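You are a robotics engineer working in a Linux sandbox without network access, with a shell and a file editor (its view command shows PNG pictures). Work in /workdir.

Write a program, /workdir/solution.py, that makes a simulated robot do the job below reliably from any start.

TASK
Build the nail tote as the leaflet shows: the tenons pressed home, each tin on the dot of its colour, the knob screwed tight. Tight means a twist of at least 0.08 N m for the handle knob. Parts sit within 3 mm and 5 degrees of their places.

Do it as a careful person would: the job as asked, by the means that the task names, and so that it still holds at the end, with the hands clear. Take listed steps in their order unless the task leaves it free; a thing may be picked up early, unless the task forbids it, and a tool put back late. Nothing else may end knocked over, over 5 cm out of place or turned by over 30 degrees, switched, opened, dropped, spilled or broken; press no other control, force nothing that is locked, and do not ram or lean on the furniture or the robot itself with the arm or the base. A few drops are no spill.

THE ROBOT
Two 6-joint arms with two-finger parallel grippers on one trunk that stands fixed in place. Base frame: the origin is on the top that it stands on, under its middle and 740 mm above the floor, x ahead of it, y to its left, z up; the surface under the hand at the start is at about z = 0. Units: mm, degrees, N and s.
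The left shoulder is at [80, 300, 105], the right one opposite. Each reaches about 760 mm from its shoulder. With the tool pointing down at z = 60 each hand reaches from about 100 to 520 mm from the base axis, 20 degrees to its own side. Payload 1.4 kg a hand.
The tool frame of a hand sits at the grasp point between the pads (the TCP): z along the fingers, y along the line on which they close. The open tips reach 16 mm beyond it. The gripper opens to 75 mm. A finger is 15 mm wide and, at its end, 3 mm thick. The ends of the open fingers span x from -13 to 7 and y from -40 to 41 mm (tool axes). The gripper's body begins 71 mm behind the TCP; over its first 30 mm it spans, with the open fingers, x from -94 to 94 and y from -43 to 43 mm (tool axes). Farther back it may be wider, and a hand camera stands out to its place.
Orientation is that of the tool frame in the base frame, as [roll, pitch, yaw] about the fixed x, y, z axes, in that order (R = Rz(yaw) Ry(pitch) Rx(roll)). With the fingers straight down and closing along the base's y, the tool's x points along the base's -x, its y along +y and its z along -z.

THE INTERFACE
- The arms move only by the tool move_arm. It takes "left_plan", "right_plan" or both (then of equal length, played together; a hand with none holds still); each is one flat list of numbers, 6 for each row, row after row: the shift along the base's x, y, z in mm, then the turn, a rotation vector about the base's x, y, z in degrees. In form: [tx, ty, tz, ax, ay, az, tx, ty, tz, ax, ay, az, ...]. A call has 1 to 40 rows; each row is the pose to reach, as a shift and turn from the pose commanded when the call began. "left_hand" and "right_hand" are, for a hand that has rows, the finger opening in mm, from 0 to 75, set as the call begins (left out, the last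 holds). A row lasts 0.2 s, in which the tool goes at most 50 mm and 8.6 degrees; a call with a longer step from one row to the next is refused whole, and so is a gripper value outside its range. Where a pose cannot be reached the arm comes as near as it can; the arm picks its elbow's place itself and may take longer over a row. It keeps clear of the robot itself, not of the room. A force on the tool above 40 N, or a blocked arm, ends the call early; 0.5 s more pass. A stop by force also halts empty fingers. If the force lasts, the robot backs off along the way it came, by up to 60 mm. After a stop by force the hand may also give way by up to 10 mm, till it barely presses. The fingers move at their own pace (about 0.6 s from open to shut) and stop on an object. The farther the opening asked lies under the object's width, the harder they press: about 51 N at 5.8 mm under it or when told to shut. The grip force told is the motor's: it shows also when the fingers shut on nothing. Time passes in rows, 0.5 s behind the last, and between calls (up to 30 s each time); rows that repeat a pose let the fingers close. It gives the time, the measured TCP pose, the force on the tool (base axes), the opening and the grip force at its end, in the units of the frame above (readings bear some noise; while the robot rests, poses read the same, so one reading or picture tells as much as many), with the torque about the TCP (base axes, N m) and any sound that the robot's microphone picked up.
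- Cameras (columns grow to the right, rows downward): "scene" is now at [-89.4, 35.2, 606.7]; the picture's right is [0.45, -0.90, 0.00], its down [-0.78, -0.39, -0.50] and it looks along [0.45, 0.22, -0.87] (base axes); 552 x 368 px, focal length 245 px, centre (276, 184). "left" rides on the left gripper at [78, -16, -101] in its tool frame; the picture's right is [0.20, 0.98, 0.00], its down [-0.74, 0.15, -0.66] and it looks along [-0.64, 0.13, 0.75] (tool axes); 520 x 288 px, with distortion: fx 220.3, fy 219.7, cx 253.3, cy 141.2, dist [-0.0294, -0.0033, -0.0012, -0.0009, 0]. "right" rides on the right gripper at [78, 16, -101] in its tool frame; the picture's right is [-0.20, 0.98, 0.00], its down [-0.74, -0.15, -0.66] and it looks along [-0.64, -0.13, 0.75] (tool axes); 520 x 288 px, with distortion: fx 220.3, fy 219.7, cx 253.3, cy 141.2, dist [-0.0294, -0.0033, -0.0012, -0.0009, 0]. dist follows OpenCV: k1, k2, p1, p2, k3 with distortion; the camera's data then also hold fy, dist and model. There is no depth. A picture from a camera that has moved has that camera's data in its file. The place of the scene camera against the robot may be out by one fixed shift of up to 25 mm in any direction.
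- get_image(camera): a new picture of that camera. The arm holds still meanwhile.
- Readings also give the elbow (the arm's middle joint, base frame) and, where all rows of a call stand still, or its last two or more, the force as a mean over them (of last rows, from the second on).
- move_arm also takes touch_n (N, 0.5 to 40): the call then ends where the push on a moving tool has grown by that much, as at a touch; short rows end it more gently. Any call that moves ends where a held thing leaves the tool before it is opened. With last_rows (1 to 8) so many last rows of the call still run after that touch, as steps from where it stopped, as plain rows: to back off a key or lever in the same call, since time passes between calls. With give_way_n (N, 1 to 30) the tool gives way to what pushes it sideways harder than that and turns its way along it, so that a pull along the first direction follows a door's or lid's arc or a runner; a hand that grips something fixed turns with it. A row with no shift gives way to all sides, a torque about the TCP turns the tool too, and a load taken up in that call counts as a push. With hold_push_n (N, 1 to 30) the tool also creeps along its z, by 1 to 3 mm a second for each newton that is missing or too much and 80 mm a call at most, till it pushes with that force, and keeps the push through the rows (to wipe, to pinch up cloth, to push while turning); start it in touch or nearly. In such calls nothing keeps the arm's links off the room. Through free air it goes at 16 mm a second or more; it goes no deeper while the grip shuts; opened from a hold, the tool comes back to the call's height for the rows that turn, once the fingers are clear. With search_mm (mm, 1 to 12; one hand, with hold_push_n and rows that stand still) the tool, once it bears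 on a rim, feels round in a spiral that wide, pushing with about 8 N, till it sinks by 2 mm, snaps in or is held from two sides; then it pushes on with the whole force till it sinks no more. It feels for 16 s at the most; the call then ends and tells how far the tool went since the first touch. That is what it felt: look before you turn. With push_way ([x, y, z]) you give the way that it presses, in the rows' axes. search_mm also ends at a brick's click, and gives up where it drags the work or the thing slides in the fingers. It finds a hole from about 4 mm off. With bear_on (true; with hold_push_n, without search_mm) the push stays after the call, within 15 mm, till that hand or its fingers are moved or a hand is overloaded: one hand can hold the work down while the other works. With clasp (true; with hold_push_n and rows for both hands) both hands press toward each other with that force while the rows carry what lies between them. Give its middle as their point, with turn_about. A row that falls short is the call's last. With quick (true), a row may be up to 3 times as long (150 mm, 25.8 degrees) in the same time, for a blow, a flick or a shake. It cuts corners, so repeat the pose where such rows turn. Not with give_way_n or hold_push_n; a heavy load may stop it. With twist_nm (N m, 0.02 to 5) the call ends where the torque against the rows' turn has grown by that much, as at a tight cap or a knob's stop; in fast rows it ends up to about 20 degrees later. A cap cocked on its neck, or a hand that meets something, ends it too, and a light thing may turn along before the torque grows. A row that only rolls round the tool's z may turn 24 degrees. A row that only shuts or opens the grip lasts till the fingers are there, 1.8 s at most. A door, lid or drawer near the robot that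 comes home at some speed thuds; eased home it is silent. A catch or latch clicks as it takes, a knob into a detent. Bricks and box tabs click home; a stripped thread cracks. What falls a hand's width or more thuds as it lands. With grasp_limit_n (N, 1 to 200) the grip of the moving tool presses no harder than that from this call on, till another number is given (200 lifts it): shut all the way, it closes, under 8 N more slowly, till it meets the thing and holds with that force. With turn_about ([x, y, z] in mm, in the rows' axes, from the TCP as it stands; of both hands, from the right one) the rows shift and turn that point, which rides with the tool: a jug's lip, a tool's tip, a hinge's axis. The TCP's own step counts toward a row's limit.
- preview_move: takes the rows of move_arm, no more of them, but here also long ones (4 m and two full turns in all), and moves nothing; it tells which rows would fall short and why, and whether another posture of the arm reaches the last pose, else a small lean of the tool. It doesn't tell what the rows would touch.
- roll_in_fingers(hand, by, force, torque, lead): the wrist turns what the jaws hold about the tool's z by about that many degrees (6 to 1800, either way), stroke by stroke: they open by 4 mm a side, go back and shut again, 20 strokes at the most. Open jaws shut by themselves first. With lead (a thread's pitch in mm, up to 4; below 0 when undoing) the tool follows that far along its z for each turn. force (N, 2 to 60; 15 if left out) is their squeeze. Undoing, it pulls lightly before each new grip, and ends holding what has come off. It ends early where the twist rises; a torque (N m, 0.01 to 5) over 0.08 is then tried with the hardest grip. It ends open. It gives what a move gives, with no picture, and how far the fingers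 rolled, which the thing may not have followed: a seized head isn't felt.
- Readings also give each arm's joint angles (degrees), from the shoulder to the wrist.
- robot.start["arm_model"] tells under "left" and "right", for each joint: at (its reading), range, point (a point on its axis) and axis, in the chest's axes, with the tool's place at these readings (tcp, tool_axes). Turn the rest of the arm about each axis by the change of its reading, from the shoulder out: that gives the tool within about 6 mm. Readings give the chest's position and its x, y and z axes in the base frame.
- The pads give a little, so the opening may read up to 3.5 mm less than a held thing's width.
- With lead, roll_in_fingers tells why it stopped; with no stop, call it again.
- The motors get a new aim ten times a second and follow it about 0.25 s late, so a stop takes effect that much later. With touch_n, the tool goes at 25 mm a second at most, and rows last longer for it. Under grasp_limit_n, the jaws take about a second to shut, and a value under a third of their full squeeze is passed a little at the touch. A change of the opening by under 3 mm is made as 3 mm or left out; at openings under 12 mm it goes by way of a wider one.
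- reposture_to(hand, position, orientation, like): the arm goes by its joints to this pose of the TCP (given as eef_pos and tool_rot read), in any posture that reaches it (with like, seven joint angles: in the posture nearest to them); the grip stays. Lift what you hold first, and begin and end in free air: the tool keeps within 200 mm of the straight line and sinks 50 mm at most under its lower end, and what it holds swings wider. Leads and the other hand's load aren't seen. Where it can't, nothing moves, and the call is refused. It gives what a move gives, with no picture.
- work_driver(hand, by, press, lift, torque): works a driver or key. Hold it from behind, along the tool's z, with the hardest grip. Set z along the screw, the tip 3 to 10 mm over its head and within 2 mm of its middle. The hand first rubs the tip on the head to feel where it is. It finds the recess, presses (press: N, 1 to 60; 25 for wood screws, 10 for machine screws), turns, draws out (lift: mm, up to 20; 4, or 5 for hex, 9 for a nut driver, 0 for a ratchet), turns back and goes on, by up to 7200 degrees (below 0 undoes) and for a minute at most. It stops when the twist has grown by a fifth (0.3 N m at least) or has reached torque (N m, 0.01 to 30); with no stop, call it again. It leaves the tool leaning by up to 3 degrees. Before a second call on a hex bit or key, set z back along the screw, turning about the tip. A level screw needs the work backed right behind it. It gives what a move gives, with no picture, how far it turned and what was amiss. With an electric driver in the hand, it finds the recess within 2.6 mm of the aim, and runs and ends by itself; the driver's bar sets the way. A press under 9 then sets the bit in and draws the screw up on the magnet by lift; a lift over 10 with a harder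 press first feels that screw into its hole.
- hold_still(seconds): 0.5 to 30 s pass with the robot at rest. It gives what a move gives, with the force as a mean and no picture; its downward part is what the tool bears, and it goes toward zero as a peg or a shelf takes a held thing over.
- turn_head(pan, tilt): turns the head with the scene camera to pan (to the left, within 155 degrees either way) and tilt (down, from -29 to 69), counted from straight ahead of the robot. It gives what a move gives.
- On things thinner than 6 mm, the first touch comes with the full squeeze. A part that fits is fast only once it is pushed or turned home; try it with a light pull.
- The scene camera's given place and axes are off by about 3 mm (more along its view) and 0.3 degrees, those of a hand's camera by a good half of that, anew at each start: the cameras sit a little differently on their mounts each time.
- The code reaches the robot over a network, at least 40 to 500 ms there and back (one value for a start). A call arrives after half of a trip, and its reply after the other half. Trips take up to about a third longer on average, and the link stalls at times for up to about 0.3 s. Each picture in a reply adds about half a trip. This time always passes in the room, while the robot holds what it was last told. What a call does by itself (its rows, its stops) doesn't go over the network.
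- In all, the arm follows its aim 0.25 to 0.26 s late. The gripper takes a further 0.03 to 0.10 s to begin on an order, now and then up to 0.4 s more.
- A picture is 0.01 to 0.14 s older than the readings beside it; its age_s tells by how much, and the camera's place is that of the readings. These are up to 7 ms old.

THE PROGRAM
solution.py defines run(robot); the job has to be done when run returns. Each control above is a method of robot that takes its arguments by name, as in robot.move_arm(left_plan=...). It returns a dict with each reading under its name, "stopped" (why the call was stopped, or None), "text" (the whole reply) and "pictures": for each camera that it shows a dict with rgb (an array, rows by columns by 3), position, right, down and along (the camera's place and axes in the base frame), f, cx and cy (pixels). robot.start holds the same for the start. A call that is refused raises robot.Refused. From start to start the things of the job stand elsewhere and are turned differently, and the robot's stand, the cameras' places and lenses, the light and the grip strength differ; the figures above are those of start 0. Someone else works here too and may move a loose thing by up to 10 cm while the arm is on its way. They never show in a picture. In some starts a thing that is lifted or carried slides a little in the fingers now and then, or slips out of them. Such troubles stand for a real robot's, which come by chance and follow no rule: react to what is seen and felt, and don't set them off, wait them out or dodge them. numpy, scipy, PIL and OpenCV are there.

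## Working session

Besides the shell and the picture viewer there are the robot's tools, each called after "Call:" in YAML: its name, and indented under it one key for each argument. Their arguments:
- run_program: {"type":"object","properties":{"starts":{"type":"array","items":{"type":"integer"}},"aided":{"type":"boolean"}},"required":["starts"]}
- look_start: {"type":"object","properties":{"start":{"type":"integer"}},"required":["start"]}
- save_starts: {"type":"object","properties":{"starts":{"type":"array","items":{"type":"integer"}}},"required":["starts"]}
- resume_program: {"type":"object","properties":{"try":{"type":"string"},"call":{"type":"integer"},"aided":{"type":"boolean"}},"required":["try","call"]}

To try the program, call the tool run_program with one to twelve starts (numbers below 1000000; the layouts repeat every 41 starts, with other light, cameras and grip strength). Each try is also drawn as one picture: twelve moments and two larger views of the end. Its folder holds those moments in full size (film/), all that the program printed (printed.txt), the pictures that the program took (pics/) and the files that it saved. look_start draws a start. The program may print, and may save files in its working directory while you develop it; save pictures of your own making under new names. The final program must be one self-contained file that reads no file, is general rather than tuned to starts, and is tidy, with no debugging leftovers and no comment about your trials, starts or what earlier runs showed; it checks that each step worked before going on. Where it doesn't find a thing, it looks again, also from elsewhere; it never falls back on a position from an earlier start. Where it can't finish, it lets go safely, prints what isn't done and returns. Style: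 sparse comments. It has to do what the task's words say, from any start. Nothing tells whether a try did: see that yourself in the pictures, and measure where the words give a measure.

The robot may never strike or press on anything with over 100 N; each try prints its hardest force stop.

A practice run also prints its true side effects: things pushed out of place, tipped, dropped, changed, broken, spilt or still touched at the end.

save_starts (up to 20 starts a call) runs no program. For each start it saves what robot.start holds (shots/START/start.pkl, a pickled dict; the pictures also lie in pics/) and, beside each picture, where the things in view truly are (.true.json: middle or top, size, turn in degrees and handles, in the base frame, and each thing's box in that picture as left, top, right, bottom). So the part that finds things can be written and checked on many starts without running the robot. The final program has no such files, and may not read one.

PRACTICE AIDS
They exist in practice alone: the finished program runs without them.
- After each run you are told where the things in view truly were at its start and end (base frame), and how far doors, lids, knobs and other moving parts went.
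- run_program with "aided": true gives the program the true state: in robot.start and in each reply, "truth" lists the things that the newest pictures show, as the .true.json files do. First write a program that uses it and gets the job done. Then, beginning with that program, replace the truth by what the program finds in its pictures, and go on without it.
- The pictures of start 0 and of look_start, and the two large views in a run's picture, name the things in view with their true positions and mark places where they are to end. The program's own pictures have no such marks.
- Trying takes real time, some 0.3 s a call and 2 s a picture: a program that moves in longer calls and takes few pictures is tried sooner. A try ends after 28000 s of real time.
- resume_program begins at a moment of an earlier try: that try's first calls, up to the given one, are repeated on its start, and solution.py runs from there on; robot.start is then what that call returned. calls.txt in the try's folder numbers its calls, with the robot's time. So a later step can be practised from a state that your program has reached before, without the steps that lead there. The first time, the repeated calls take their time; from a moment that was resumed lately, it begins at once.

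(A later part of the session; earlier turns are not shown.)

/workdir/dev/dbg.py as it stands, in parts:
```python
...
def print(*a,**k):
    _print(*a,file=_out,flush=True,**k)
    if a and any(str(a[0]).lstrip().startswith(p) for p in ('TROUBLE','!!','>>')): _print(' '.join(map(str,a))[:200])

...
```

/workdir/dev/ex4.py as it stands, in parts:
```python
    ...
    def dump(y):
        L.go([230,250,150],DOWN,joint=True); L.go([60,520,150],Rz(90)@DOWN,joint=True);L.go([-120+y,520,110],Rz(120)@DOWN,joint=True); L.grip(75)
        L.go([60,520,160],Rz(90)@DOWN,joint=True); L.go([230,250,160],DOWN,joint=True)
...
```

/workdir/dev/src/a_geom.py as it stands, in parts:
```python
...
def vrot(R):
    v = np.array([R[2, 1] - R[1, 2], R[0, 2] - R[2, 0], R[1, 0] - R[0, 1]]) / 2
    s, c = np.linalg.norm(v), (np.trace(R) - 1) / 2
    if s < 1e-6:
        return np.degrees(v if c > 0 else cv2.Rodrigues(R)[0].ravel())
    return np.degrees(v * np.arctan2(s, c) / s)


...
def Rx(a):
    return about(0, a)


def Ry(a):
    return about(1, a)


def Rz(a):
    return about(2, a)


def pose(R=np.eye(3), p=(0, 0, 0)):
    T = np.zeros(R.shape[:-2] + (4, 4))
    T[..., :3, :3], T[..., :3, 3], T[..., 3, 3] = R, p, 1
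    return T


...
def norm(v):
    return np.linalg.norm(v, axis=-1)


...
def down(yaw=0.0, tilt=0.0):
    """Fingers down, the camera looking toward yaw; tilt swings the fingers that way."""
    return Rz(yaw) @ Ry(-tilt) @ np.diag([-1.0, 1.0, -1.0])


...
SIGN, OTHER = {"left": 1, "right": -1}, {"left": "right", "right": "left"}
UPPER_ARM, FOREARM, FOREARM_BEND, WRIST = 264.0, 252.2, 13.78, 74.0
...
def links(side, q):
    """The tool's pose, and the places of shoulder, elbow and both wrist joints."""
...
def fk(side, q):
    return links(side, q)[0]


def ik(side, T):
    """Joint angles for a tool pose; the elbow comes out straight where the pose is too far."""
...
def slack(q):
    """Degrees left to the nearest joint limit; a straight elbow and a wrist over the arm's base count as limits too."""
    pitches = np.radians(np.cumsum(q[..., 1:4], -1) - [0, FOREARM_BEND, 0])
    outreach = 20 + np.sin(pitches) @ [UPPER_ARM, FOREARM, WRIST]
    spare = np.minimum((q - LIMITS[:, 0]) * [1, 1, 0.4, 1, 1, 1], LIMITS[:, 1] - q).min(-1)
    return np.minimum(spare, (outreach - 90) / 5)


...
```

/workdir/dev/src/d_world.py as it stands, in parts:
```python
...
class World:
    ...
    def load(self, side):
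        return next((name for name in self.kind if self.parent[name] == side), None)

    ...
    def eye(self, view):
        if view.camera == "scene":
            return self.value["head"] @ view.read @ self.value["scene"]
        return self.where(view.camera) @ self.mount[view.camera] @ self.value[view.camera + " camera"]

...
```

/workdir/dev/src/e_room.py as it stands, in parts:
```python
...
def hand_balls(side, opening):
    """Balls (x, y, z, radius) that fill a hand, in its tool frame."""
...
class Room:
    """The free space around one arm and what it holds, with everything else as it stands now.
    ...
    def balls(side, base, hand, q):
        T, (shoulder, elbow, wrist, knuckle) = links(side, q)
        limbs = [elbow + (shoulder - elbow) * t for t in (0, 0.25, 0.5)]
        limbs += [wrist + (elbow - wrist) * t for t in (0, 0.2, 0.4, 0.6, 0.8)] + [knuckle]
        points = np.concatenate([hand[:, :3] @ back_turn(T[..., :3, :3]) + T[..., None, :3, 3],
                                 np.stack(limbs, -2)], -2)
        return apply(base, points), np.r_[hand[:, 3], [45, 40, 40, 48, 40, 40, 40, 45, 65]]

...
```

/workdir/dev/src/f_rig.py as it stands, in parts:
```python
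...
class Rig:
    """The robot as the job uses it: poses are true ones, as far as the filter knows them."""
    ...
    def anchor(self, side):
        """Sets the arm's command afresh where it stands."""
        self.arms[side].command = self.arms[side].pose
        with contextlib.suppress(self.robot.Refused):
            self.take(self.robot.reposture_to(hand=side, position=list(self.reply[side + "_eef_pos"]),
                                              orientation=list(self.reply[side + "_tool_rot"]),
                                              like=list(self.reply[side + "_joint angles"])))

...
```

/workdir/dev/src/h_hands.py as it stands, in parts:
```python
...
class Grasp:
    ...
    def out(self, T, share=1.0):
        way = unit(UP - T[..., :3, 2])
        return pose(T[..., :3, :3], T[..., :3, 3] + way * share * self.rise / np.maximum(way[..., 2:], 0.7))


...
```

```bash
cd /workdir/dev; cat src/k_run.py dbg.py ex19.py off.py lib.py rep.sh build.sh
```

```text
# ---------------------------------------------------------------- the whole job

class Build(Handle):
    def get_bearings(self):
        """Finds everything, and from several views of it the errors of both arms."""
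        world, rig, pictures = self.world, self.rig, self.rig.robot.start["pictures"]
        for side in SIGN:
            world.observe_fingers(rig.view(side, pictures[side], False))
            rig.anchor(side)
        self.spot(rig.view("scene", pictures["scene"]), ["floor", "racks", *DOTS, "knob"])
        self.find("floor", "racks", *DOTS, "knob")
        self.look_round()

    def look_round(self):
        for side, views in VIEWS.items():
            matched = 0
            for view in views:
                self.watch(side, [self.world.where("floor")[:3, 3]], *view)
                matched += self.look(side, *self.world.kind).get("floor", 0) > 0.45
                if matched == 2:
                    break
            self.park(side)

    def recover(self, trouble):
        world, rig = self.world, self.rig
        if isinstance(trouble, Dropped):
            side = world.parent[trouble.name]
            at = world.where(trouble.name)
            print(">> DROP", trouble.name, side, "t", rig.reply["clock"], offset(at))
            world.put(trouble.name, shift(0, 0, -500), np.zeros(6))
            gather(self, trouble.name, at)
            if trouble.name not in ("floor", "knob", *DOTS):
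                raise SystemError
        if isinstance(trouble, Lost) and trouble.name in ("floor", "knob", *DOTS):
            return self.find(trouble.name)
        for side in SIGN:
            if not world.load(side):
                self.park(side)
        self.look("scene")

    def steps(self):
        yield "floor", self.set_floor
        for name in SEATS:
            yield name, lambda: self.fit_panel(name)
            if MOUTH[self.world.kind[name]] < 20:
                yield name + " pressed", lambda: self.press_home(name)
        for name in DOTS:
            yield name, lambda: self.set_tin(name)
        yield "rod", self.start_rod
        yield "rod 2", self.finish_rod
        yield "knob", self.start_knob
        yield "tight", self.tighten_knob

    def attempt(self, step):
        for _ in range(4):
            try:
                return step()
            except Trouble as trouble:
                print("  TROUBLE", str(trouble)[:70], NPIC[0])
                self.recover(trouble)
        raise Trouble("gave up")


VIEWS = {"left": ((-40, 10, 230), (0, 30, 200), (-20, 20, 280), (-60, 30, 200), (10, 10, 240)),
         "right": ((75, 35, 260), (45, 20, 220), (60, 25, 300), (30, 35, 220), (80, 20, 230))}

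# ---- development helpers
import pickle, time
np.set_printoptions(precision=1,suppress=True,linewidth=200)
NPIC=[0]; NERR=[0]; SNAP=[True]; VERB=[False]
def notes(r): return [l for l in r['text'].split('\n') if l and not l.startswith(('left_','right_','chest','head','clock','left joints','right joints'))]
def snap(w,v,names,tag=''):
    k=2; im=cv2.resize(v.rgb,None,fx=k,fy=k,interpolation=cv2.INTER_CUBIC)
    for o in w.outlines(v,names).values():
        for u in v.pixel(o.points): cv2.circle(im,(int((u[0]+.5)*k),int((u[1]+.5)*k)),0,(0,255,255),-1)
    cv2.imwrite('o%03d_%s.jpg'%(NPIC[0],v.camera[0]),(im if v.camera=='scene' else im[::-1,::-1])[...,::-1],[1,90])
_observe=World.observe
def observe(self,view,names,*a,**k):
    NPIC[0]+=1
    pickle.dump((self.__dict__,{n:v for n,v in view.__dict__.items() if n not in ('image','slopes','rgb','free')},cv2.imencode('.png',np.dstack([view.rgb,view.free]))[1],list(names),a),open('s%03d.pkl'%NPIC[0],'wb'))
    r=_observe(self,view,names,*a,**k); print('  see',NPIC[0],view.camera[0],' '.join('%s %.2f'%(n.replace(' ',''),v) for n,v in r.items()))
    if SNAP[0]: snap(self,view,names)
    return r
World.observe=observe
_take=Rig.take
def take(self,reply):
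    if reply.get('stopped') or ('heard' in reply['text'] and 'heard: snap' not in reply['text']) or 'reach' in reply['text'] or 'short' in reply['text']: 
        NERR[0]+=1; print('  !! t=%.0f'%reply['clock'],reply.get('stopped') or '',[n.replace('out of reach, approached as far as the arm can','')[:160] for n in notes(reply)])
        if NERR[0]>25: raise SystemError
    return _take(self,reply)
Rig.take=take
def from_truth(w,truth,sig=1.5):
    for t in truth:
        n=t['name']; c=np.array(t['centre']); s=[sig,sig,.1,.1,.1,sig]
        if n=='tote floor': w.put('floor',pose(Rz(t['yaw']),c+[0,0,7]),s,kind='floor')
        elif n=='long divider':
            w.put('racks',shift(c[0],c[1],0),[sig,sig,.1,.05,.05,.3])
            for m,T in RACKED.items(): w.put(m,T,[1,.7,.3,1.5,.1,.4],'racks',m.split()[0])
        elif n.endswith('tin'): w.put(n.split()[0],pose(p=c-[0,0,29]),s,kind='tin')
        elif n=='handle knob': w.put('knob',pose(p=c-[0,0,11]),s,kind='knob')
def calib(job):
    w=job.world; c=w.where('floor')[:3,3]
    for s,views in (('left',((-40,10,230),(0,30,200))),('right',((75,35,260),(45,20,220)))):
        for yaw,tilt,d in views:
            job.watch(s,[c],yaw,tilt,d); job.look(s,*w.kind)
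        job.park(s)
def begin(robot):
    job=Job(robot); rig,w=job.rig,job.world; from_truth(w,robot.start['truth'])
    for s in SIGN:
        w.observe_fingers(rig.view(s,robot.start['pictures'][s],False)); rig.anchor(s)
    return job,rig,w
import sys,atexit
_out=open('log.txt','w'); _print=print
def print(*a,**k):
    _print(*a,file=_out,flush=True,**k)
    if a and any(str(a[0]).lstrip().startswith(p) for p in ('TROUBLE','!!','>>')): _print(' '.join(map(str,a))[:200])

import traceback
def guarded(f):
    def run(robot):
        try: f(robot)
        except Exception as e:
            print(traceback.format_exc()); _print('CRASH',repr(e)[:100],[ (t.name,t.lineno) for t in traceback.extract_tb(e.__traceback__)][-4:])
    return run
import glob
CALLS=[0]
class Counted:
    def __init__(s,r): s.r=r; s.start=r.start; s.Refused=r.Refused
    def __getattr__(s,k):
        f=getattr(s.r,k)
        def g(*a,**kw):
            CALLS[0]+=1; r=f(*a,**kw)
            if k=='get_image' and r.get('truth'):
                TRUTH[0]=r['truth']
                for t in r['truth']:
                    if t['name'] not in ('tote side','tote end','cross divider'): LAST[t['name']]=t
            return r
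        return g
def ck(job,tag):
    print('== CK',tag,'call',CALLS[0],'pic',NPIC[0],'t',job.rig.reply['clock'])
    extra={k:v for k,v in job.__dict__.items() if k not in ('rig','world','view','plans') and not callable(v)}
    extra['plans']={s:dict(p.__dict__,grasp=p.grasp.__dict__) for s,p in job.plans.items()}
    pickle.dump((job.world.__dict__,{s:a.__dict__ for s,a in job.rig.arms.items()},CALLS[0],extra),open('ck_%s.pkl'%tag.replace(' ',''),'wb'))
def restore(robot,run,tag):
    job=Build(Counted(robot)); d,arms,CALLS[0],extra=pickle.load(open(glob.glob('/workdir/runs/%s*/ck_%s.pkl'%(run,tag))[0],'rb'))
    job.world.__dict__.update(d); job.__dict__.update({k:v for k,v in extra.items() if k!='plans'})
    for s,p in extra.get('plans',{}).items():
        g=Grasp.__new__(Grasp); g.__dict__.update(p['grasp']); job.plans[s]=Plan(0); job.plans[s].__dict__.update(p,grasp=g)
    for s in arms: job.rig.arms[s].__dict__.update({k:v for k,v in arms[s].items() if k!='band'})
    return job,job.rig,job.world
_send=Rig.send; _fr=open('fric.pkl','wb')
def send(self,side,aims,*a,**k):
    arm=self.arms[side]; q0=arm.q.copy(); st=(arm.friction.copy(),arm.bias.copy(),arm.aim); r=_send(self,side,aims,*a,**k)
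    pickle.dump((side,q0,np.array(aims),arm.aim,arm.q,st,self.world.load(side),sys._getframe(1).f_code.co_name,sys._getframe(2).f_code.co_name,arm.force),_fr); _fr.flush(); return r
Rig.send=send
_grip=Rig.grip
def grip(self,side,opening,**k):
    r=_grip(self,side,opening,**k); print('  grip',side,opening,r,self.reply[side+'_grip_force']); 
    if VERB[0]: self.view(side)
    return r
Rig.grip=grip

TRUTH=[[]]; LAST={}
def check(job,tag):
    if 'handle knob' in LAST and 'tote end' in [t['name'] for t in TRUTH[0]]:
        w=job.world; k=np.array(LAST['handle knob']['centre']); e=min((np.array(t['centre']) for t in TRUTH[0] if t['name']=='tote end'),key=lambda c:norm(c-k))
        R=w.where('floor')[:3,:3]; est=apply(w.where('knob'),[0,0,11])-apply(w.where('end 1'),[0,0,71])
        print('  check',tag,NPIC[0],(est-(k-e))@R)
def verdict(job):
    job.rig.view('scene'); T=TRUTH[0]; F=[t for t in T if t['name']=='tote floor']
    if not F: return
    c=np.array(F[0]['centre']); R=job.world.where('floor')[:3,:3]; out=[]
    for t in T:
        p=(np.array(t['centre'])-c)@R-[0,0,7]; n=t['name']
        if n.endswith('tin'): e=p-[*DOTS[n.split()[0]],29]
        elif n=='handle rod': e=p-[0,0,130]
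        elif n=='handle knob': e=p-[114,0,130]
        elif n=='long divider': e=p-[0,0,20]
        elif n=='tote side': e=abs(p)-[0,58,20]
        elif n=='tote end': e=abs(p)-[96,0,71]
        elif n=='cross divider': e=abs(p)-[31,0,14]
        else: continue
        out.append('%s %.1f'%(n.split()[0 if n[0] not in 'ht' else 1][:3],norm(e)))
    print('>> verdict',' '.join(out))

def gather(job,name,at):
    rig,w=job.rig,job.world
    for s in SIGN:
        if not w.load(s): job.park(s)
    def shot(cam):
        job.look(cam); pickle.dump((name,at,TRUTH[0]),open('d%03d.pkl'%NPIC[0],'wb'))
    shot('scene')
    key={'cross':'cross divider','end':'tote end','side':'tote side','long':'long divider','rod':'handle rod','knob':'handle knob','floor':'tote floor'}.get(name.split()[0],name+' nail tin')
    c=[t for t in TRUTH[0] if t['name']==key]; p=at[:3,3]*[1,1,0]+[0,0,20]
    if c:
        t=max(c,key=lambda t:t['tilt']*10-norm(t['centre']-p)) if name!='rod' else c[0]; p=np.array(t['centre']); print('>> lies',t['centre'],t['yaw'],t['tilt'])
    for s in SIGN:
        if not w.load(s):
            for yaw,tilt in ((-30*SIGN[s],10),(-60*SIGN[s],35)):
                job.watch(s,[p],yaw,tilt,230); shot(s)
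            job.park(s)
@guarded
def run(robot):
    job=Build(Counted(robot)); w=job.world
    job.get_bearings()
    print('cal',*[offset(w.value[n]) for n in ('left base','right base')],*[w.value[n] for n in ('left zero','right zero')])
    for tag,step in job.steps():
        ck(job,tag); job.attempt(step)
    job.park('left'); job.park('right'); ck(job,'done'); verdict(job)
from lib import *
class Stub:
    class Refused(Exception): pass
def offline(run,tag=None,pic=None):
    job=Build.__new__(Build); job.plans={}; job.rig=Rig.__new__(Rig); w=World()
    if pic: w=replay(run,pic)[0]
    else:
        d,arms,n,extra=pickle.load(open(glob.glob(f'/workdir/runs/{run}*/ck_{tag}.pkl')[0],'rb')); w.__dict__.update(d)
    job.world=job.rig.world=w; return job,w
import glob,os,pickle,json,time
_d=os.path.dirname(os.path.abspath(__file__))
exec(compile(''.join(open(f).read() for f in sorted(glob.glob(_d+'/src/*.py'))),'all.py','exec'))
np.set_printoptions(precision=2,suppress=True,linewidth=200)
def loadpic(f):
    d=json.load(open(f.replace('.png','.json'))); d['rgb']=cv2.imread(f)[...,::-1].copy(); return View(f.split('_')[-1][:-4],d)
def overlay(w,v,names,k=2,mask=True):
    im=cv2.resize(v.rgb,None,fx=k,fy=k,interpolation=cv2.INTER_CUBIC)
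    if mask:
        for c in cv2.findContours(cv2.resize(v.free,None,fx=k,fy=k,interpolation=0),cv2.RETR_LIST,cv2.CHAIN_APPROX_NONE)[0]: cv2.polylines(im,[c],True,(255,0,255))
    for o in w.outlines(v,names).values():
        for u in v.pixel(o.points): cv2.circle(im,(int((u[0]+.5)*k),int((u[1]+.5)*k)),1 if k>2 else 0,(0,255,255),-1)
    return im if v.camera=='scene' else im[::-1,::-1]
def save(ims,cols=2,out='/tmp/a.png'):
    w=max(i.shape[1] for i in ims); h=max(i.shape[0] for i in ims); M=np.zeros((h*((len(ims)+cols-1)//cols),w*cols,3),np.uint8)
    for k,i in enumerate(ims): M[h*(k//cols):h*(k//cols)+i.shape[0],w*(k%cols):w*(k%cols)+i.shape[1]]=i
    cv2.imwrite(out,M[...,::-1])
def readpose(d,side):
    r,p,y=d[side+'_tool_rot']; return pose(Rz(y)@Ry(p)@Rx(r),d[side+'_eef_pos'])
def from_truth(w,truth,sig=.5):
    cnt={}
    for t in truth:
        n=t['name']; c=np.array(t['centre']); s=[sig,sig,.1,.1,.1,sig]
        def num(k): cnt[k]=cnt.get(k,0)+1; return '%s %d'%(k,cnt[k])
        if n=='tote floor': w.put('floor',pose(Rz(t['yaw']),c+[0,0,7]),s,kind='floor')
        elif n=='long divider': w.put('long',pose(Rz(t['yaw']),c-[0,0,20]),s,kind='long')
        elif n=='tote side': w.put(num('side'),pose(Rz(t['yaw']),c-[0,0,20]),s,kind='side')
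        elif n=='cross divider': w.put(num('cross'),pose(Rz(t['yaw']+90),c-[0,0,14]),s,kind='cross')
        elif n=='tote end': w.put(num('end'),pose(Rz(t['yaw']+90),c-[0,0,71]),s,kind='end')
        elif n=='handle rod': w.put('rod',pose(Rz(-90),c),[1,1,1,.1,.5,.5],kind='rod')
        elif n.endswith('tin'): w.put(n.split()[0],pose(p=c-[0,0,29]),s,kind='tin')
        elif n=='handle knob': w.put('knob',pose(p=c-[0,0,11]),s,kind='knob')

def replay(run,k):
    d,vd,png,names,a=pickle.load(open(glob.glob(f'/workdir/runs/{run}*/s%03d.pkl'%k)[0],'rb'))
    w=World(); w.__dict__.update(d); im=cv2.imdecode(png,-1); T=vd['read']
    v=View(vd['camera'],dict(rgb=im[...,:3],right=T[:3,0],down=T[:3,1],along=T[:3,2],position=T[:3,3],f=vd['focal'][0],fy=vd['focal'][1],cx=vd['centre'][0]+.5,cy=vd['centre'][1]+.5,dist=vd['lens']))
    v.free=np.ascontiguousarray(im[...,3]); return w,v,names,a
#!/bin/bash
# rep.sh [n lines]: printed.txt of the newest run number
cd /workdir/runs; L=$(ls | sed 's/_.*//' | sort -n | tail -1); for d in ${L}_*; do echo "#### $d"; grep -v "^  see" $d/log.txt | tail -n ${1:-60} | cut -c1-${2:-150}; done
#!/bin/bash
cd /workdir/dev; if [ -n "$1" ]; then cat src/*.py dbg.py $1 > ../solution.py; else cat src/*.py > ../solution.py; fi; python3 -m py_compile ../solution.py && rm -rf ../__pycache__
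```

```bash
cd /workdir/runs; for s in 1 2 4; do echo "#### $s"; grep -v "^  see\|^  grip\|^  shows" 042_start$s/log.txt | tail -n 42 | cut -c1-260; done
```

```text
#### 1
== CK red call 462 pic 118 t 689.4
  tin right 8.1 42.0
  pick red right [  7.5   4.1 -22.1] [0.2 0.6 2.6] [-0.4 -0.6  0.5]
  set [ 0.6  0.7  0.6 -0.2 -0.2  0. ] [-1.8  0.6]
== CK yellow call 490 pic 124 t 724.7
  tin right 10.5 20.0
  pick yellow right [  3.4   1.8 -20.9] [0.  0.2 2.3] [ 0.  -0.4  1.1]
  set [-0.6  0.6  0.5 -0.8 -0.1  0.4] [ 0.3 -0. ]
== CK blue call 513 pic 130 t 758.2
  tin right 5.6 0.0
  pick blue right [ -0.9   1.3 -23.5] [ 0.4 -0.9  2.5] [ 0.4 -1.3  1. ]
  set [-0.9 -0.1  0.6  0.2  0.   2. ] [0.5 0.7]
== CK rod call 538 pic 136 t 798.1
  plan 10.877588138879327 [-34.5  -0.    6.  180.   -0.    0. ] [ 0.  0.  0. 12.  0.  0.] [ 0.  0.  0. 12.  0.  0.]
  pick rod left [  2.2   1.1 -22.9] [-0.8 -0.5  2.4] [-0.1  0.7  0. ]
  wriggle [-3.  -0.7  0.3] [ 0.   1.3 -3.7] [-2.5  2.7 -4.1] [ 7.5  1.  -2.3] [ 7.5  1.  -2.3]
  rod [-86.3  -1.2 131.4  12.    0.7   0.1]
== CK rod 2 call 590 pic 150 t 858.0
  plan 11.681879721283583 [ 28.5   0.    6.    0.  180.    0. ] [ 0.  0.  0. 36.  0.  0.] [ 0.  0.  0. 36.  0.  0.]
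  pick rod left [  7.    1.7 -17.6] [-0.1  0.1 -0.2] [-0.1  0.1 -0.2]
  !! preview left hand would fall short: row 2, 3 (row 2: the arm would meet the other arm; short by 0.0 mm and 3.0 degrees; another posture of the arm reaches the last pose)
  TROUBLE the arms would meet 162
  plan 11.681879721283583 [ 28.5   0.    6.    0.  180.    0. ] [ 0.  0.  0. 36.  0.  0.] [ 0.  0.  0. 36.  0.  0.]
  !! preview left hand would fall short: row 2, 3 (row 2: the arm would meet the other arm; short by 1.0 mm and 3.0 degrees; another posture of the arm reaches the last pose)
  TROUBLE the arms would meet 173
  plan 11.681879721283583 [ 28.5   0.    6.    0.  180.    0. ] [ 0.  0.  0. 36.  0.  0.] [ 0.  0.  0. 36.  0.  0.]
  !! preview left hand would fall short: row 2, 3 (row 2: the arm would meet the other arm; short by 0.0 mm and 4.0 degrees; another posture of the arm reaches the last pose)
  TROUBLE the arms would meet 184
  plan 11.681879721283583 [ 28.5   0.    6.    0.  180.    0. ] [ 0.  0.  0. 36.  0.  0.] [ 0.  0.  0. 36.  0.  0.]
  !! preview left hand would fall short: row 2, 3 (row 2: the arm would meet the other arm; short by 1.0 mm and 4.0 degrees; another posture of the arm reaches the last pose)
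  TROUBLE the arms would meet 195
Traceback (most recent call last):
  File "solution.py", line 1945, in run
    try: f(robot)
         ~^^^^^^^
  File "solution.py", line 2032, in run
    ck(job,tag); job.attempt(step)
                 ~~~~~~~~~~~^^^^^^
  File "solution.py", line 1885, in attempt
    raise Trouble("gave up")
<run_path>.Trouble: gave up

#### 2
  File "solution.py", line 1020, in go
    self.follow(side, [self.reading_for(side, room.base @ fk(side, q)) for q in timed], opening)
    ~~~~~~~~~~~^^^^^^^^^^^^^^^^^^^^^^^^^^^^^^^^^^^^^^^^^^^^^^^^^^^^^^^^^^^^^^^^^^^^^^^^^^^^^^^^^
  File "solution.py", line 985, in follow
    reply = self.send(side, arm.lead(path), opening, **options)
  File "solution.py", line 1977, in send
    arm=self.arms[side]; q0=arm.q.copy(); st=(arm.friction.copy(),arm.bias.copy(),arm.aim); r=_send(self,side,aims,*a,**k)
                                                                                              ~~~~~^^^^^^^^^^^^^^^^^^^^^^^
  File "solution.py", line 958, in send
    raise Blocked(f"the {side} arm fell short")
<run_path>.Blocked: the left arm fell short

During handling of the above exception, another exception occurred:

Traceback (most recent call last):
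  File "solution.py", line 1945, in run
    try: f(robot)
         ~^^^^^^^
  File "solution.py", line 2032, in run
    ck(job,tag); job.attempt(step)
                 ~~~~~~~~~~~^^^^^^
  File "solution.py", line 1884, in attempt
    self.recover(trouble)
    ~~~~~~~~~~~~^^^^^^^^^
  File "solution.py", line 1862, in recover
    self.park(side)
    ~~~~~~~~~^^^^^^
  File "solution.py", line 1285, in park
    self.rig.go(side, PARKED[side])
    ~~~~~~~~~~~^^^^^^^^^^^^^^^^^^^^
  File "solution.py", line 1020, in go
    self.follow(side, [self.reading_for(side, room.base @ fk(side, q)) for q in timed], opening)
    ~~~~~~~~~~~^^^^^^^^^^^^^^^^^^^^^^^^^^^^^^^^^^^^^^^^^^^^^^^^^^^^^^^^^^^^^^^^^^^^^^^^^^^^^^^^^
  File "solution.py", line 985, in follow
    reply = self.send(side, arm.lead(path), opening, **options)
  File "solution.py", line 1977, in send
    arm=self.arms[side]; q0=arm.q.copy(); st=(arm.friction.copy(),arm.bias.copy(),arm.aim); r=_send(self,side,aims,*a,**k)
                                                                                              ~~~~~^^^^^^^^^^^^^^^^^^^^^^^
  File "solution.py", line 958, in send
    raise Blocked(f"the {side} arm fell short")
<run_path>.Blocked: the left arm fell short

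#### 4
  pick blue right [  3.5   1.1 -22.9] [-3.  -0.5  4.3] [-1.  -0.4 -5.6]
  pick blue right [  3.4   0.3 -21.7] [-2.  -1.5  5.6] [ 2.1 -1.4 -5.3]
  pick blue right [  4.2   0.5 -20.2] [-2.7 -2.7  6.8] [ 2.7 -0.7 -4.7]
  TROUBLE the blue is not where it was 147
  pick blue right [ 7.6  1.7 -2.6] [-2.4 -1.2  1.6] [ -5.4  -1.7 -11.9]
  pick blue right [  4.1   1.6 -21.2] [-3.8 -2.8  7.2] [ 0.6 -1.4 -7. ]
  TROUBLE the blue is not where it was 153
  pick blue right [  3.7   1.  -22. ] [-2.2 -1.5  9.7] [-1.9 -1.1 -7.9]
  pick blue right [  4.6   1.6 -16.1] [ -5.   -3.5 -11.7] [ 1.1 -0.  -0. ]
  tin right 9.5 0.0
  pick blue right [  2.9   1.3 -23.4] [-1.5 -2.5  4.4] [-1.1 -0.1  2.4]
  set [-0.1 -0.4  1.   0.3  1.3 -3.2] [-0.2  0.3]
== CK rod call 673 pic 166 t 953.4
  plan 10.977716635445034 [-34.5  -0.    6.  180.   -0.    0. ] [ 0.  0.  0. 24.  0.  0.] [ 0.  0.  0. 12.  0.  0.]
  pick rod left [  2.9   1.3 -19.9] [-0.3 -0.6  1. ] [-0.3 -0.6  1. ]
  wriggle [-3.   0.4 -0.1] [ 6.1 -1.3 -0.7] [ 6.1 -1.3 -0.7]
  rod [-84.1  -1.3 129.4  12.1   0.4   0. ]
== CK rod 2 call 719 pic 180 t 1003.0
  plan 11.611068984558909 [ 28.5   0.    6.    0.  180.    0. ] [ 0.  0.  0. 36.  0.  0.] [ 0.  0.  0. 36.  0.  0.]
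  pick rod left [  6.    0.3 -20.6] [-1.  -0.6 -0.2] [-1.  -0.6 -0.2]
  !! preview left hand would fall short: row 1, 2, 3, 4 (row 1: the arm would meet the other arm; short by 8.0 mm and 2.0 degrees; no clear posture reaches the last pose from here; it does with the tool turned by 
  TROUBLE the arms would meet 192
  plan 11.611068984558909 [ 28.5   0.    6.    0.  180.    0. ] [ 0.  0.  0. 36.  0.  0.] [ 0.  0.  0. 36.  0.  0.]
  !! preview left hand would fall short: row 1, 2 (row 1: the arm would meet the other arm; short by 9.0 mm and 2.0 degrees; no clear posture reaches the last pose from here; it does with the tool turned by [8.0, 
  TROUBLE the arms would meet 203
  plan 11.611068984558909 [ 28.5   0.    6.    0.  180.    0. ] [ 0.  0.  0. 36.  0.  0.] [ 0.  0.  0. 36.  0.  0.]
  !! preview left hand would fall short: row 1, 2 (row 1: the arm would meet the other arm; short by 8.0 mm and 3.0 degrees; no clear posture reaches the last pose from here; it does with the tool turned by [8.0, 
  TROUBLE the arms would meet 214
  plan 11.611068984558909 [ 28.5   0.    6.    0.  180.    0. ] [ 0.  0.  0. 36.  0.  0.] [ 0.  0.  0. 36.  0.  0.]
  !! preview left hand would fall short: row 1, 2 (row 1: the arm would meet the other arm; short by 13.0 mm and 4.0 degrees; no clear posture reaches the last pose from here; it does with the tool turned by [8.0,
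  TROUBLE the arms would meet 225
Traceback (most recent call last):
  File "solution.py", line 1945, in run
    try: f(robot)
         ~^^^^^^^
  File "solution.py", line 2032, in run
    ck(job,tag); job.attempt(step)
                 ~~~~~~~~~~~^^^^^^
  File "solution.py", line 1885, in attempt
    raise Trouble("gave up")
<run_path>.Trouble: gave up
```

```bash
cd /workdir/runs; for s in 2 4 5 6 7 8 10 11 12; do echo "#### $s"; grep -B2 -A1 "!!" 042_start$s/log.txt | grep -v "^  grip\|^  shows\|^--" | cut -c1-230 | awk '!seen[substr($0,1,70)]++' | head -16; done
```

```text
#### 2
== CK white call 415 pic 100 t 639.0
  tin right 5.2 20.0
  !! t=643  ['right hand : row 7 (row 7: the arm would meet the other arm; short by 10.0 mm and 5.0 degrees)']
  !! t=646  ['left hand : row 1 (row 1: the arm would meet the other arm; short by 17.0 mm and 4.0 degrees)']
  TROUBLE the left arm fell short 100
  !! t=648  ['left hand : row 1 (row 1: the arm would meet the other arm; short by 20.0 mm and 3.0 degrees)']
Traceback (most recent call last):
#### 4
  see 106 l floor 0.25 long 0.64 side1 0.63 side2 0.70 cross2 0.70 end1 0.63 black 0.53 orange 0.55
  see 107 l floor 0.38 long 0.69 side1 0.61 side2 0.66 cross2 0.64 end1 0.67 black 0.48 orange 0.59
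  !! t=628 stopped in row 2 (left hand): the force on the tool passed its limit at 45 N (the readings are from after the stop); the commanded pose is now the measured one ['stops so far: 1, the hardest at 45 N', 'stopped in row 2 
  TROUBLE stopped in row 2 (left hand): the force on the tool passed its limit a 107
  see 110 l floor 0.37 side1 0.61 side2 0.86 cross2 0.62 end1 0.72 black 0.39 orange 0.53
  see 111 l floor 0.28 side1 0.57 side2 0.79 cross2 0.55 end1 0.71 black 0.30 orange 0.57
  !! t=644 stopped in row 2 (left hand): the force on the tool passed its limit at 45 N (the readings are from after the stop); the commanded pose is now the measured one ['stops so far: 2, the hardest at 45 N', 'stopped in row 2 
  see 191 l floor 0.69 long 0.49 side1 0.48 side2 0.69 cross1 0.60 cross2 0.46 end1 0.62 rod 0.59 black 0.25 orange 0.19 yellow 0.45 blue 0.48
  see 192 r floor 0.51 long 0.58 side1 0.83 cross1 0.72 end1 0.60 end2 0.64 rod 0.51 white 0.56 black 0.26 orange 0.08
  !! preview left hand would fall short: row 1, 2, 3, 4 (row 1: the arm would meet the other arm; short by 8.0 mm and 2.0 degrees; no clear posture reaches the last pose from here; it does with the tool turned by 
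  TROUBLE the arms would meet 192
  see 202 l floor 0.74 long 0.56 side1 0.49 side2 0.67 cross1 0.63 cross2 0.47 end1 0.63 rod 0.67 black 0.27 orange 0.19 yellow 0.42 blue 0.54
  see 203 r floor 0.50 long 0.45 side1 0.78 cross1 0.70 end1 0.61 end2 0.66 rod 0.49 white 0.59 black 0.26 orange 0.05
  !! preview left hand would fall short: row 1, 2 (row 1: the arm would meet the other arm; short by 9.0 mm and 2.0 degrees; no clear posture reaches the last pose from here; it does with the tool turned by [8.0, 
  TROUBLE the arms would meet 203
  see 213 l floor 0.72 long 0.53 side1 0.69 side2 0.62 cross1 0.66 cross2 0.49 end1 0.69 rod 0.61 black 0.27 orange 0.26 yellow 0.48 blue 0.57
#### 5
  see 193 l floor 0.54 long 0.54 side1 0.52 side2 0.31 cross1 0.50 cross2 0.50 end1 0.56 rod 0.63 white 0.38 black 0.32 orange 0.38 red 0.78 yellow 0.41 blue 0.43
  see 194 r 
  !! preview right hand would fall short: row 24, 25, 26, 27 (row 24: the arm would meet the other arm; short by 12.0 mm and 4.0 degrees; no clear posture reaches the last pose from here; it does with the tool tur
  see 195 l floor 0.39 long 0.48 side1 0.54 side2 0.37 cross1 0.50 cross2 0.45 end1 0.57 rod 0.65 white 0.39 black 0.31 orange 0.42 red 0.52 yellow 0.37 blue 0.43
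  see 199 l floor 0.60 long 0.47 side1 0.54 side2 0.38 cross1 0.61 cross2 0.45 end1 0.53 rod 0.66 black 0.33 orange 0.42 yellow 0.40 blue 0.43
  see 200 r side1 0.60 side2 0.81 cross1 0.46 cross2 0.52 end1 0.55 end2 0.67 rod 0.29 red 0.49 yellow 0.64
  !! preview left hand would fall short: row 8 (row 8: the arm would meet the other arm; short by 8.0 mm and 2.0 degrees; another posture of the arm reaches the last pose)
  TROUBLE the arms would meet 200
  see 206 l floor 0.48 long 0.58 side1 0.59 side2 0.56 cross1 0.50 cross2 0.44 end1 0.54 rod 0.75 white 0.50 black 0.35 orange 0.40 red 0.66 yellow 0.38 blue 0.45
  see 207 r floor 0.43 long 0.59 side1 0.66 side2 0.70 cross1 0.53 cross2 0.52 end1 0.50 end2 0.58 rod 0.70 white 0.57 black 0.51 red 0.60 yellow 0.59 blue 0.61
  !! preview left hand would fall short: row 1 (row 1: the arm would meet the other arm; short by 5.0 mm and 1.0 degrees; no clear posture reaches the last pose from here; it does with the tool turned by [-1.0, 15
  TROUBLE the arms would meet 207
  see 211 l floor 0.49 long 0.56 side1 0.54 side2 0.56 cross1 0.54 cross2 0.48 end1 0.61 rod 0.78 white 0.60 black 0.42 orange 0.40 red 0.68 yellow 0.37 blue 0.43
  see 212 r 
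  !! t=1117  ['right hand : row 25 (row 25: the arm would meet the other arm; short by 14.0 mm and 4.0 degrees)']
Traceback (most recent call last):
#### 6
  pick long left [  1.5   2.6 -16.8] [ 0.  -2.3 -0.2] [-0.4 -2.4  0.5]
  !! t=417  ['right hand : row 10 (row 10: the arm would meet the other arm; short by 6.0 mm and 1.0 degrees)']
  TROUBLE the right arm fell short 70
  !! t=420  ['right hand : row 1 (row 1: the arm would meet the other arm; short by 8.0 mm and 2.0 degrees)']
Traceback (most recent call last):
#### 7
#### 8
  see 94 r floor 0.49 long 0.06 side1 0.43 side2 0.58 cross1 0.44 cross2 0.35 end1 0.54 end2 0.41 rod 0.15 white 0.40
  see 95 r floor 0.49 long 0.07 side1 0.43 side2 0.59 cross1 0.41 cross2 0.32 end1 0.45 end2 0.43 rod 0.14 white 0.40
  !! t=630 stopped in row 2 (right hand): the force on the tool passed its limit at 40 N (the readings are from after the stop); the commanded pose is now the measured one ['stops so far: 1, the hardest at 40 N', 'stopped in row 2
  TROUBLE stopped in row 2 (right hand): the force on the tool passed its limit  95
  see 224 l floor 0.56 long 0.39 side1 0.75 side2 0.55 cross1 0.59 cross2 0.45 end1 0.66 rod 0.75 black 0.39 orange 0.47 yellow 0.41 blue 0.48
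  see 225 r side1 0.50 cross1 0.28 end1 0.56 end2 0.42 rod 0.32 white 0.41 black 0.20
  !! preview left hand would fall short: row 6, 7, 8 (row 6: the arm would meet the other arm; short by 1.0 mm and 3.0 degrees; another posture of the arm reaches the last pose)
  TROUBLE the arms would meet 225
  see 255 l floor 0.36 long 0.34 side1 0.56 side2 0.45 cross1 0.45 cross2 0.46 end1 0.54 end2 0.38 rod 0.63 red 0.45 yellow 0.49 blue 0.48
  stroke 3 0.0 False 26.7
  !! t=1621 stopped in row 15 (right hand): the torque grew by the amount asked; the commanded pose is now the measured one ['stops so far: 1, the hardest at 40 N', 'stopped in row 15 (right hand): the torque grew by the amount as
  stroke 4 0.01 True 26.7
  stroke 15 0.05 False 26.5
  stroke 16 0.04 False 26.3
  !! t=1796 stopped in row 9 (right hand): the torque grew by the amount asked; the commanded pose is now the measured one ['stops so far: 1, the hardest at 40 N', 'stopped in row 9 (right hand): the torque grew by the amount aske
  stroke 17 -0.01 True 26.5
#### 10
  see 74 r floor 0.71 long 0.88 side1 0.78 side2 0.87 cross1 0.65 cross2 0.74 end1 0.51 end2 0.56 rod 0.54
== CK side 1 call 280 pic 74 t 488.7
  !! t=492  ['left hand : row 2 (row 2: the arm would meet the other arm; short by 4.0 mm and 0.0 degrees)']
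  see 75 l floor 0.48 long 0.73 side1 0.46 side2 0.44 cross1 0.50 cross2 0.59 end1 0.53
#### 11
  see 119 r red 0.59
  !! t=708  ["right hand : row 2 (row 2: the arm would meet the robot's body; short by 9.0 mm and 1.0 degrees)"]
  TROUBLE the right arm fell short 119
  pick blue right [  2.3   1.1 -18.1] [-1.6 -0.6 -3.5] [ 0.4 -0.  -3.1]
  !! t=842 stopped in row 7 (right hand): the held thing left the tool; the commanded pose is now the measured one ['stopped in row 7 (right hand): the held thing left the tool; the commanded pose is now the measured one']
  TROUBLE the blue is not where it was 138
#### 12
  pick orange left [  7.8  -4.8 -22.2] [-4.7 -0.8 -0.5] [-0.8 -1.6 -0.6]
  !! t=744 stopped in row 7 (left hand): the held thing left the tool; the commanded pose is now the measured one ['stopped in row 7 (left hand): the held thing left the tool; the commanded pose is now the measured one']
  TROUBLE the orange is not where it was 123
== CK blue call 660 pic 160 t 975.5
  tin right 9.8 0.0
  !! t=978  ['right hand : row 5 (row 5: joint 4 at its end (1 is at the shoulder); short by 10.0 mm and 2.0 degrees)']
  see 161 r floor 0.57 side2 0.46 cross1 0.56 cross2 0.60 end2 0.62 white 0.55 red 0.53 yellow 0.42 blue 0.54
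```

```bash
cd /workdir/dev; cat > ex20.py <<'EOF'
def sample_q(side, rnd):
    s = SIGN[side]
    while True:
        p = [rnd.uniform(120, 460), s * rnd.uniform(-120, 260), rnd.uniform(20, 280)]
        R = down(s * rnd.uniform(-140, 50), rnd.choice([rnd.uniform(-20, 50), rnd.uniform(0, 100)])) @ Rz(rnd.choice([0, rnd.uniform(-180, 180)]))
        q = ik(side, pose(R, p))
        if slack(q) > 4: return q
def mygap(ql, qr, ol=75, o_r=75):
    A, ra = Room.balls('left', np.eye(4), hand_balls('left', ol), ql); B, rb = Room.balls('right', np.eye(4), hand_balls('right', o_r), qr)
    return (norm(A[::2, None] - B[::2]) - ra[::2, None] - rb[::2]).min()
@guarded
def run(robot):
    rnd = np.random.default_rng(int(abs(robot.start['left_eef_pos'][2]) * 10)); out = []
    now = {s: None for s in SIGN}
    rig = Rig(robot)
    for s in SIGN: rig.anchor(s)
    t0 = time.time()
    def rows(side, Q):
        S = rig.arms[side].command
        return [float(v) for q in Q for T in [fk(side, q)] for v in np.r_[T[:3, 3] - S[:3, 3], vrot(T[:3, :3] @ S[:3, :3].T)]]
    while time.time() - t0 < 500 and len(out) < 900:
        mover = rnd.choice(['left', 'right']); still = OTHER[mover]
        qs, q1 = sample_q(still, rnd), sample_q(mover, rnd)
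        g = lambda q: mygap(*((q, qs) if mover == 'left' else (qs, q)))
        if g(q1) > -15: continue
        q0 = sample_q(mover, rnd)
        if g(q0) < 100: continue
        t = np.linspace(0, 1, 21); G = np.array([g(q0 + (q1 - q0) * k) for k in t])
        b = np.argmax(G < -15); a = np.flatnonzero(G[:b] > 85)[-1]
        Q = q0 + (q1 - q0) * np.linspace(t[a], t[b], 39)[:, None]
        if slack(Q).min() < 2: continue
        Q = np.r_[Q[:1], Q]
        try: r = robot.preview_move(**{mover + '_plan': rows(mover, Q), still + '_plan': rows(still, [qs] * 40)})
        except robot.Refused as e: print('ref', str(e)[:100]); continue
        out.append((mover, qs, Q, r['text']))
        if len(out) < 6: print(r['text'][:400])
        pickle.dump(out, open('prev.pkl', 'wb'))
    print('>>', len(out), time.time() - t0)
EOF
./build.sh ex20.py
```

```text
(no output)
```

Call:
run_program:
  starts: [0,1]

```text
start 0: the program ran to its end; ended at 212 s after 902 calls; force stops 0; side effects: none; picture: runs/043_start0/film.png
truly, at the start (base frame, mm): tote floor middle [210.0, 120.0, 7.0], turned -90.0 degrees; long divider middle [335.0, 90.0, 24.0], turned -90.0 degrees; tote side middle [375.0, 90.0, 24.0], turned -90.0 degrees; tote side middle [415.0, 90.0, 24.0], turned -90.0 degrees; red nail tin middle [83.0, 18.0, 29.0], turned 103.0 degrees; yellow nail tin middle [91.0, 168.0, 29.0], turned -138.0 degrees; blue nail tin middle [350.0, -83.0, 29.0], turned 155.0 degrees; white nail tin middle [211.0, -56.0, 29.0], turned 26.0 degrees; black nail tin middle [86.0, -154.0, 29.0], turned -18.0 degrees; orange nail tin middle [215.0, -147.0, 29.0], turned 33.0 degrees; handle rod middle [359.0, 340.0, 22.0], turned 0.0 degrees; cross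 divider middle [210.0, 297.0, 30.0], turned -90.0 degrees; cross divider middle [210.0, 339.0, 30.0], turned -90.0 degrees; tote end middle [210.0, 381.0, 87.0], turned -90.0 degrees; tote end middle [210.0, 423.0, 87.0], turned -90.0 degrees; handle knob middle [209.0, -220.0, 11.0], turned -140.0 degrees
truly, at the end (base frame, mm): tote floor middle [210.0, 120.0, 7.0], turned -90.0 degrees; long divider middle [335.0, 90.0, 24.0], turned -90.0 degrees; tote side middle [375.0, 90.0, 24.0], turned -90.0 degrees; tote side middle [415.0, 90.0, 24.0], turned -90.0 degrees; red nail tin middle [83.0, 18.0, 29.0], turned 103.0 degrees; yellow nail tin middle [91.0, 168.0, 29.0], turned -138.0 degrees; blue nail tin middle [350.0, -83.0, 29.0], turned 155.0 degrees; white nail tin middle [211.0, -56.0, 29.0], turned 26.0 degrees; black nail tin middle [86.0, -154.0, 29.0], turned -18.0 degrees; orange nail tin middle [215.0, -147.0, 29.0], turned 33.0 degrees; handle rod middle [359.0, 340.0, 22.0], turned 0.0 degrees; cross divider middle [210.0, 297.0, 30.0], turned -90.0 degrees; cross divider middle [210.0, 339.0, 30.0], turned -90.0 degrees; tote end middle [210.0, 381.0, 87.0], turned -90.0 degrees; tote end middle [210.0, 423.0, 87.0], turned -90.0 degrees; handle knob middle [209.0, -220.0, 11.0], turned -140.0 degrees
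>> 900 324.99899792671204

start 1: the program ran to its end; ended at 187 s after 902 calls; force stops 0; side effects: none; picture: runs/043_start1/film.png
truly, at the start (base frame, mm): tote floor middle [322.0, 139.0, 7.0], turned -94.0 degrees; long divider middle [435.0, 90.0, 24.0], turned -90.0 degrees; tote side middle [475.0, 90.0, 24.0], turned -90.0 degrees; tote side middle [515.0, 90.0, 24.0], turned -90.0 degrees; red nail tin middle [455.0, -103.0, 29.0], turned -8.0 degrees; yellow nail tin middle [385.0, -62.0, 29.0], turned -77.0 degrees; blue nail tin middle [452.0, -193.0, 29.0], turned 137.0 degrees; white nail tin middle [230.0, -38.0, 29.0], turned -170.0 degrees; black nail tin middle [89.0, 41.0, 29.0], turned -95.0 degrees; orange nail tin middle [301.0, -96.0, 29.0], turned -174.0 degrees; handle rod middle [459.0, 340.0, 22.0], turned 0.0 degrees; cross divider middle [310.0, 297.0, 30.0], turned -90.0 degrees; cross divider middle [310.0, 339.0, 30.0], turned -90.0 degrees; tote end middle [310.0, 381.0, 87.0], turned -90.0 degrees; tote end middle [310.0, 423.0, 87.0], turned -90.0 degrees; handle knob middle [123.0, 161.0, 11.0], turned 96.0 degrees
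truly, at the end (base frame, mm): tote floor middle [322.0, 139.0, 7.0], turned -94.0 degrees; long divider middle [435.0, 90.0, 24.0], turned -90.0 degrees; tote side middle [475.0, 90.0, 24.0], turned -90.0 degrees; tote side middle [515.0, 90.0, 24.0], turned -90.0 degrees; red nail tin middle [455.0, -103.0, 29.0], turned -8.0 degrees; yellow nail tin middle [385.0, -62.0, 29.0], turned -77.0 degrees; blue nail tin middle [452.0, -193.0, 29.0], turned 137.0 degrees; white nail tin middle [230.0, -38.0, 29.0], turned -170.0 degrees; black nail tin middle [89.0, 41.0, 29.0], turned -95.0 degrees; orange nail tin middle [301.0, -96.0, 29.0], turned -174.0 degrees; handle rod middle [459.0, 340.0, 22.0], turned 0.0 degrees; cross divider middle [310.0, 297.0, 30.0], turned -90.0 degrees; cross divider middle [310.0, 339.0, 30.0], turned -90.0 degrees; tote end middle [310.0, 381.0, 87.0], turned -90.0 degrees; tote end middle [310.0, 423.0, 87.0], turned -90.0 degrees; handle knob middle [123.0, 161.0, 11.0], turned 96.0 degrees
>> 900 321.32494282722473
```

```bash
cd /workdir/dev; cat > p1.py <<'EOF'
from lib import *
import re,collections
D=[]
for s in (0,1): D+=pickle.load(open(f'/workdir/runs/043_start{s}/prev.pkl','rb'))
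for d in D[:8]: print(d[0],d[3][:420].replace('\n',' | '))
c=collections.Counter()
for mover,qs,Q,t in D:
    c[tuple((m[0]==mover,m[1]=='1',m[2][:30]) for m in re.findall(r'(left|right) hand would fall short: .*?\(row (\d+): ([^;]*);',t))]+=1
for k,v in c.most_common(14): print(v,k)
EOF
python3 p1.py
```

```text
right right hand would fall short: row 36, 37, 38, 39, 40 (row 36: the arm would meet the other arm; short by 5.0 mm and 3.0 degrees; another posture of the arm reaches the last pose)
right right hand would fall short: row 39, 40 (row 39: the arm would meet the other arm; short by 4.0 mm and 1.0 degrees; another posture of the arm reaches the last pose)
right right hand would fall short: row 1, 2, 3, 4, 5, 6, 7, 8, 22, 23, 24, 25, 26, 27, 28, 29, 30, 31, 32, 33, 34, 35, 36, 37, 38, 39, 40 (row 1: the arm would meet the robot's body; short by 8.0 mm and 4.0 degrees; another posture of the arm reaches the last pose)
left every row is in reach
right every row is in reach
right every row is in reach
right right hand would fall short: row 32, 33, 34, 35, 36, 37, 38, 39, 40 (row 32: the arm would meet the other arm; short by 4.0 mm and 1.0 degrees; another posture of the arm reaches the last pose)
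right right hand would fall short: row 36, 37, 38, 39, 40 (row 36: the arm would meet the other arm; short by 6.0 mm and 2.0 degrees; another posture of the arm reaches the last pose)
1478 ((True, False, 'the arm would meet the other a'),)
253 ()
12 ((True, True, "the arm would meet the robot's"),)
12 ((False, True, 'joint 6 at its end (1 is at th'),)
6 ((True, True, 'joint 4 at its end (1 is at th'),)
5 ((False, True, "the arm would meet the robot's"),)
5 ((True, False, 'the arm would meet the other a'), (False, True, "the arm would meet the robot's"))
4 ((False, True, 'the arm would meet the other a'), (True, True, 'the arm would meet the other a'))
4 ((False, True, 'joint 6 at its end (1 is at th'), (True, False, 'the arm would meet the other a'))
4 ((False, True, 'joint 4 at its end (1 is at th'),)
4 ((False, True, "the arm would meet the robot's"), (True, False, 'the arm would meet the other a'))
4 ((False, True, 'joint 4 at its end (1 is at th'), (True, False, 'the arm would meet the other a'))
3 ((True, False, 'the arm would meet the other a'), (False, True, 'joint 4 at its end (1 is at th'))
1 ((True, True, 'the arm would meet the other a'), (False, True, 'the arm would meet the other a'))
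```

```bash
cd /workdir/dev; cat > p2.py <<'EOF'
from lib import *
import re,collections
from scipy.optimize import least_squares
D=[]
for s in (0,1): D+=pickle.load(open(f'/workdir/runs/043_start{s}/prev.pkl','rb'))
B=[];F=[]
for mover,qs,Q,t in D:
    m=re.findall(r'(left|right) hand would fall short: .*?\(row (\d+): ([^;]*);',t)
    if not m: F.append((Q[-1],qs) if mover=='left' else (qs,Q[-1]))
    elif len(m)==1 and m[0][0]==mover and int(m[0][1])>2 and 'other arm' in m[0][2]:
        k=int(m[0][1])-1; q=(Q[k-1]+Q[k])/2; B.append((q,qs) if mover=='left' else (qs,q))
B=np.array(B);F=np.array(F)
def frames(side,q):
    s=SIGN[side]; T,(sh,el,wr,kn)=links(side,q); q=q.T; A=Rz(-s*q[0]); Bm=A@Ry(q[1]+q[2]+q[3])
    return [pose(A@Ry(q[1]),el),pose(A@Ry(q[1]+q[2]-FOREARM_BEND),wr),pose(Bm,kn),pose(Bm@Rx(-s*(q[4]-90)),kn),T]
if __name__=='__main__':
    A,ra=Room.balls('left',np.eye(4),hand_balls('left',75),B[:,0]) if 0 else (None,None)
    res=[];pairs=collections.defaultdict(list)
    hb=hand_balls('left',75)
    names=['finger']*64+['body']*50+['motor']*2+['stalk']*7+['cam']+['elbow','up','up','wrist','fore','fore','fore','fore','knuckle']
    for ql,qr in B:
        A,ra=Room.balls('left',np.eye(4),hb,ql); C,rc=Room.balls('right',np.eye(4),hand_balls('right',75),qr)
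        G=norm(A[:,None]-C)-ra[:,None]-rc; i,j=np.unravel_index(G.argmin(),G.shape); pairs[tuple(sorted((names[i],names[j])))].append(G.min())
    for k,v in sorted(pairs.items(),key=lambda kv:-len(kv[1])): print(k,len(v),np.percentile(v,[0,10,50,90,100]).round(0))
EOF
python3 p2.py
```

```text
('finger', 'knuckle') 388 [-40. -26.  -5.  34.  47.]
('body', 'knuckle') 254 [-33. -21.  -5.  23.  44.]
('body', 'finger') 197 [-17. -14.  -6.  21.  39.]
('knuckle', 'knuckle') 183 [-24. -14.   2.  24.  40.]
('cam', 'knuckle') 100 [-43. -30. -11.  28.  36.]
('finger', 'finger') 58 [-18. -16.  -7.  20.  27.]
('body', 'cam') 43 [-25. -21. -17.   8.  29.]
('body', 'body') 43 [-14. -11.  -6.  12.  32.]
('cam', 'finger') 40 [-27. -21.  -9.  10.  58.]
('finger', 'wrist') 32 [-3. -0.  6. 16. 30.]
('body', 'fore') 24 [-21. -13.   2.  34.  51.]
('fore', 'knuckle') 18 [-15. -10.  16.  57.  65.]
('knuckle', 'wrist') 15 [-40. -36.  -8.  28.  34.]
('finger', 'motor') 15 [-28. -26. -19. -14.  -9.]
('finger', 'fore') 14 [-8. -5.  4. 47. 50.]
('cam', 'wrist') 12 [-12.  -4.  -1.  12.  24.]
('body', 'wrist') 12 [ 0.  1.  7. 16. 30.]
('fore', 'wrist') 11 [-29. -27. -14.  10.  20.]
('finger', 'stalk') 7 [-13. -13.  -3.   8.  10.]
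('cam', 'motor') 3 [-36. -35. -33. -30. -29.]
('cam', 'stalk') 2 [-21. -19. -12.  -4.  -3.]
('cam', 'cam') 2 [33. 33. 34. 34. 34.]
('wrist', 'wrist') 1 [-3. -3. -3. -3. -3.]
('body', 'stalk') 1 [-11. -11. -11. -11. -11.]
('body', 'motor') 1 [-12. -12. -12. -12. -12.]
('cam', 'fore') 1 [18. 18. 18. 18. 18.]
('body', 'elbow') 1 [47. 47. 47. 47. 47.]
```

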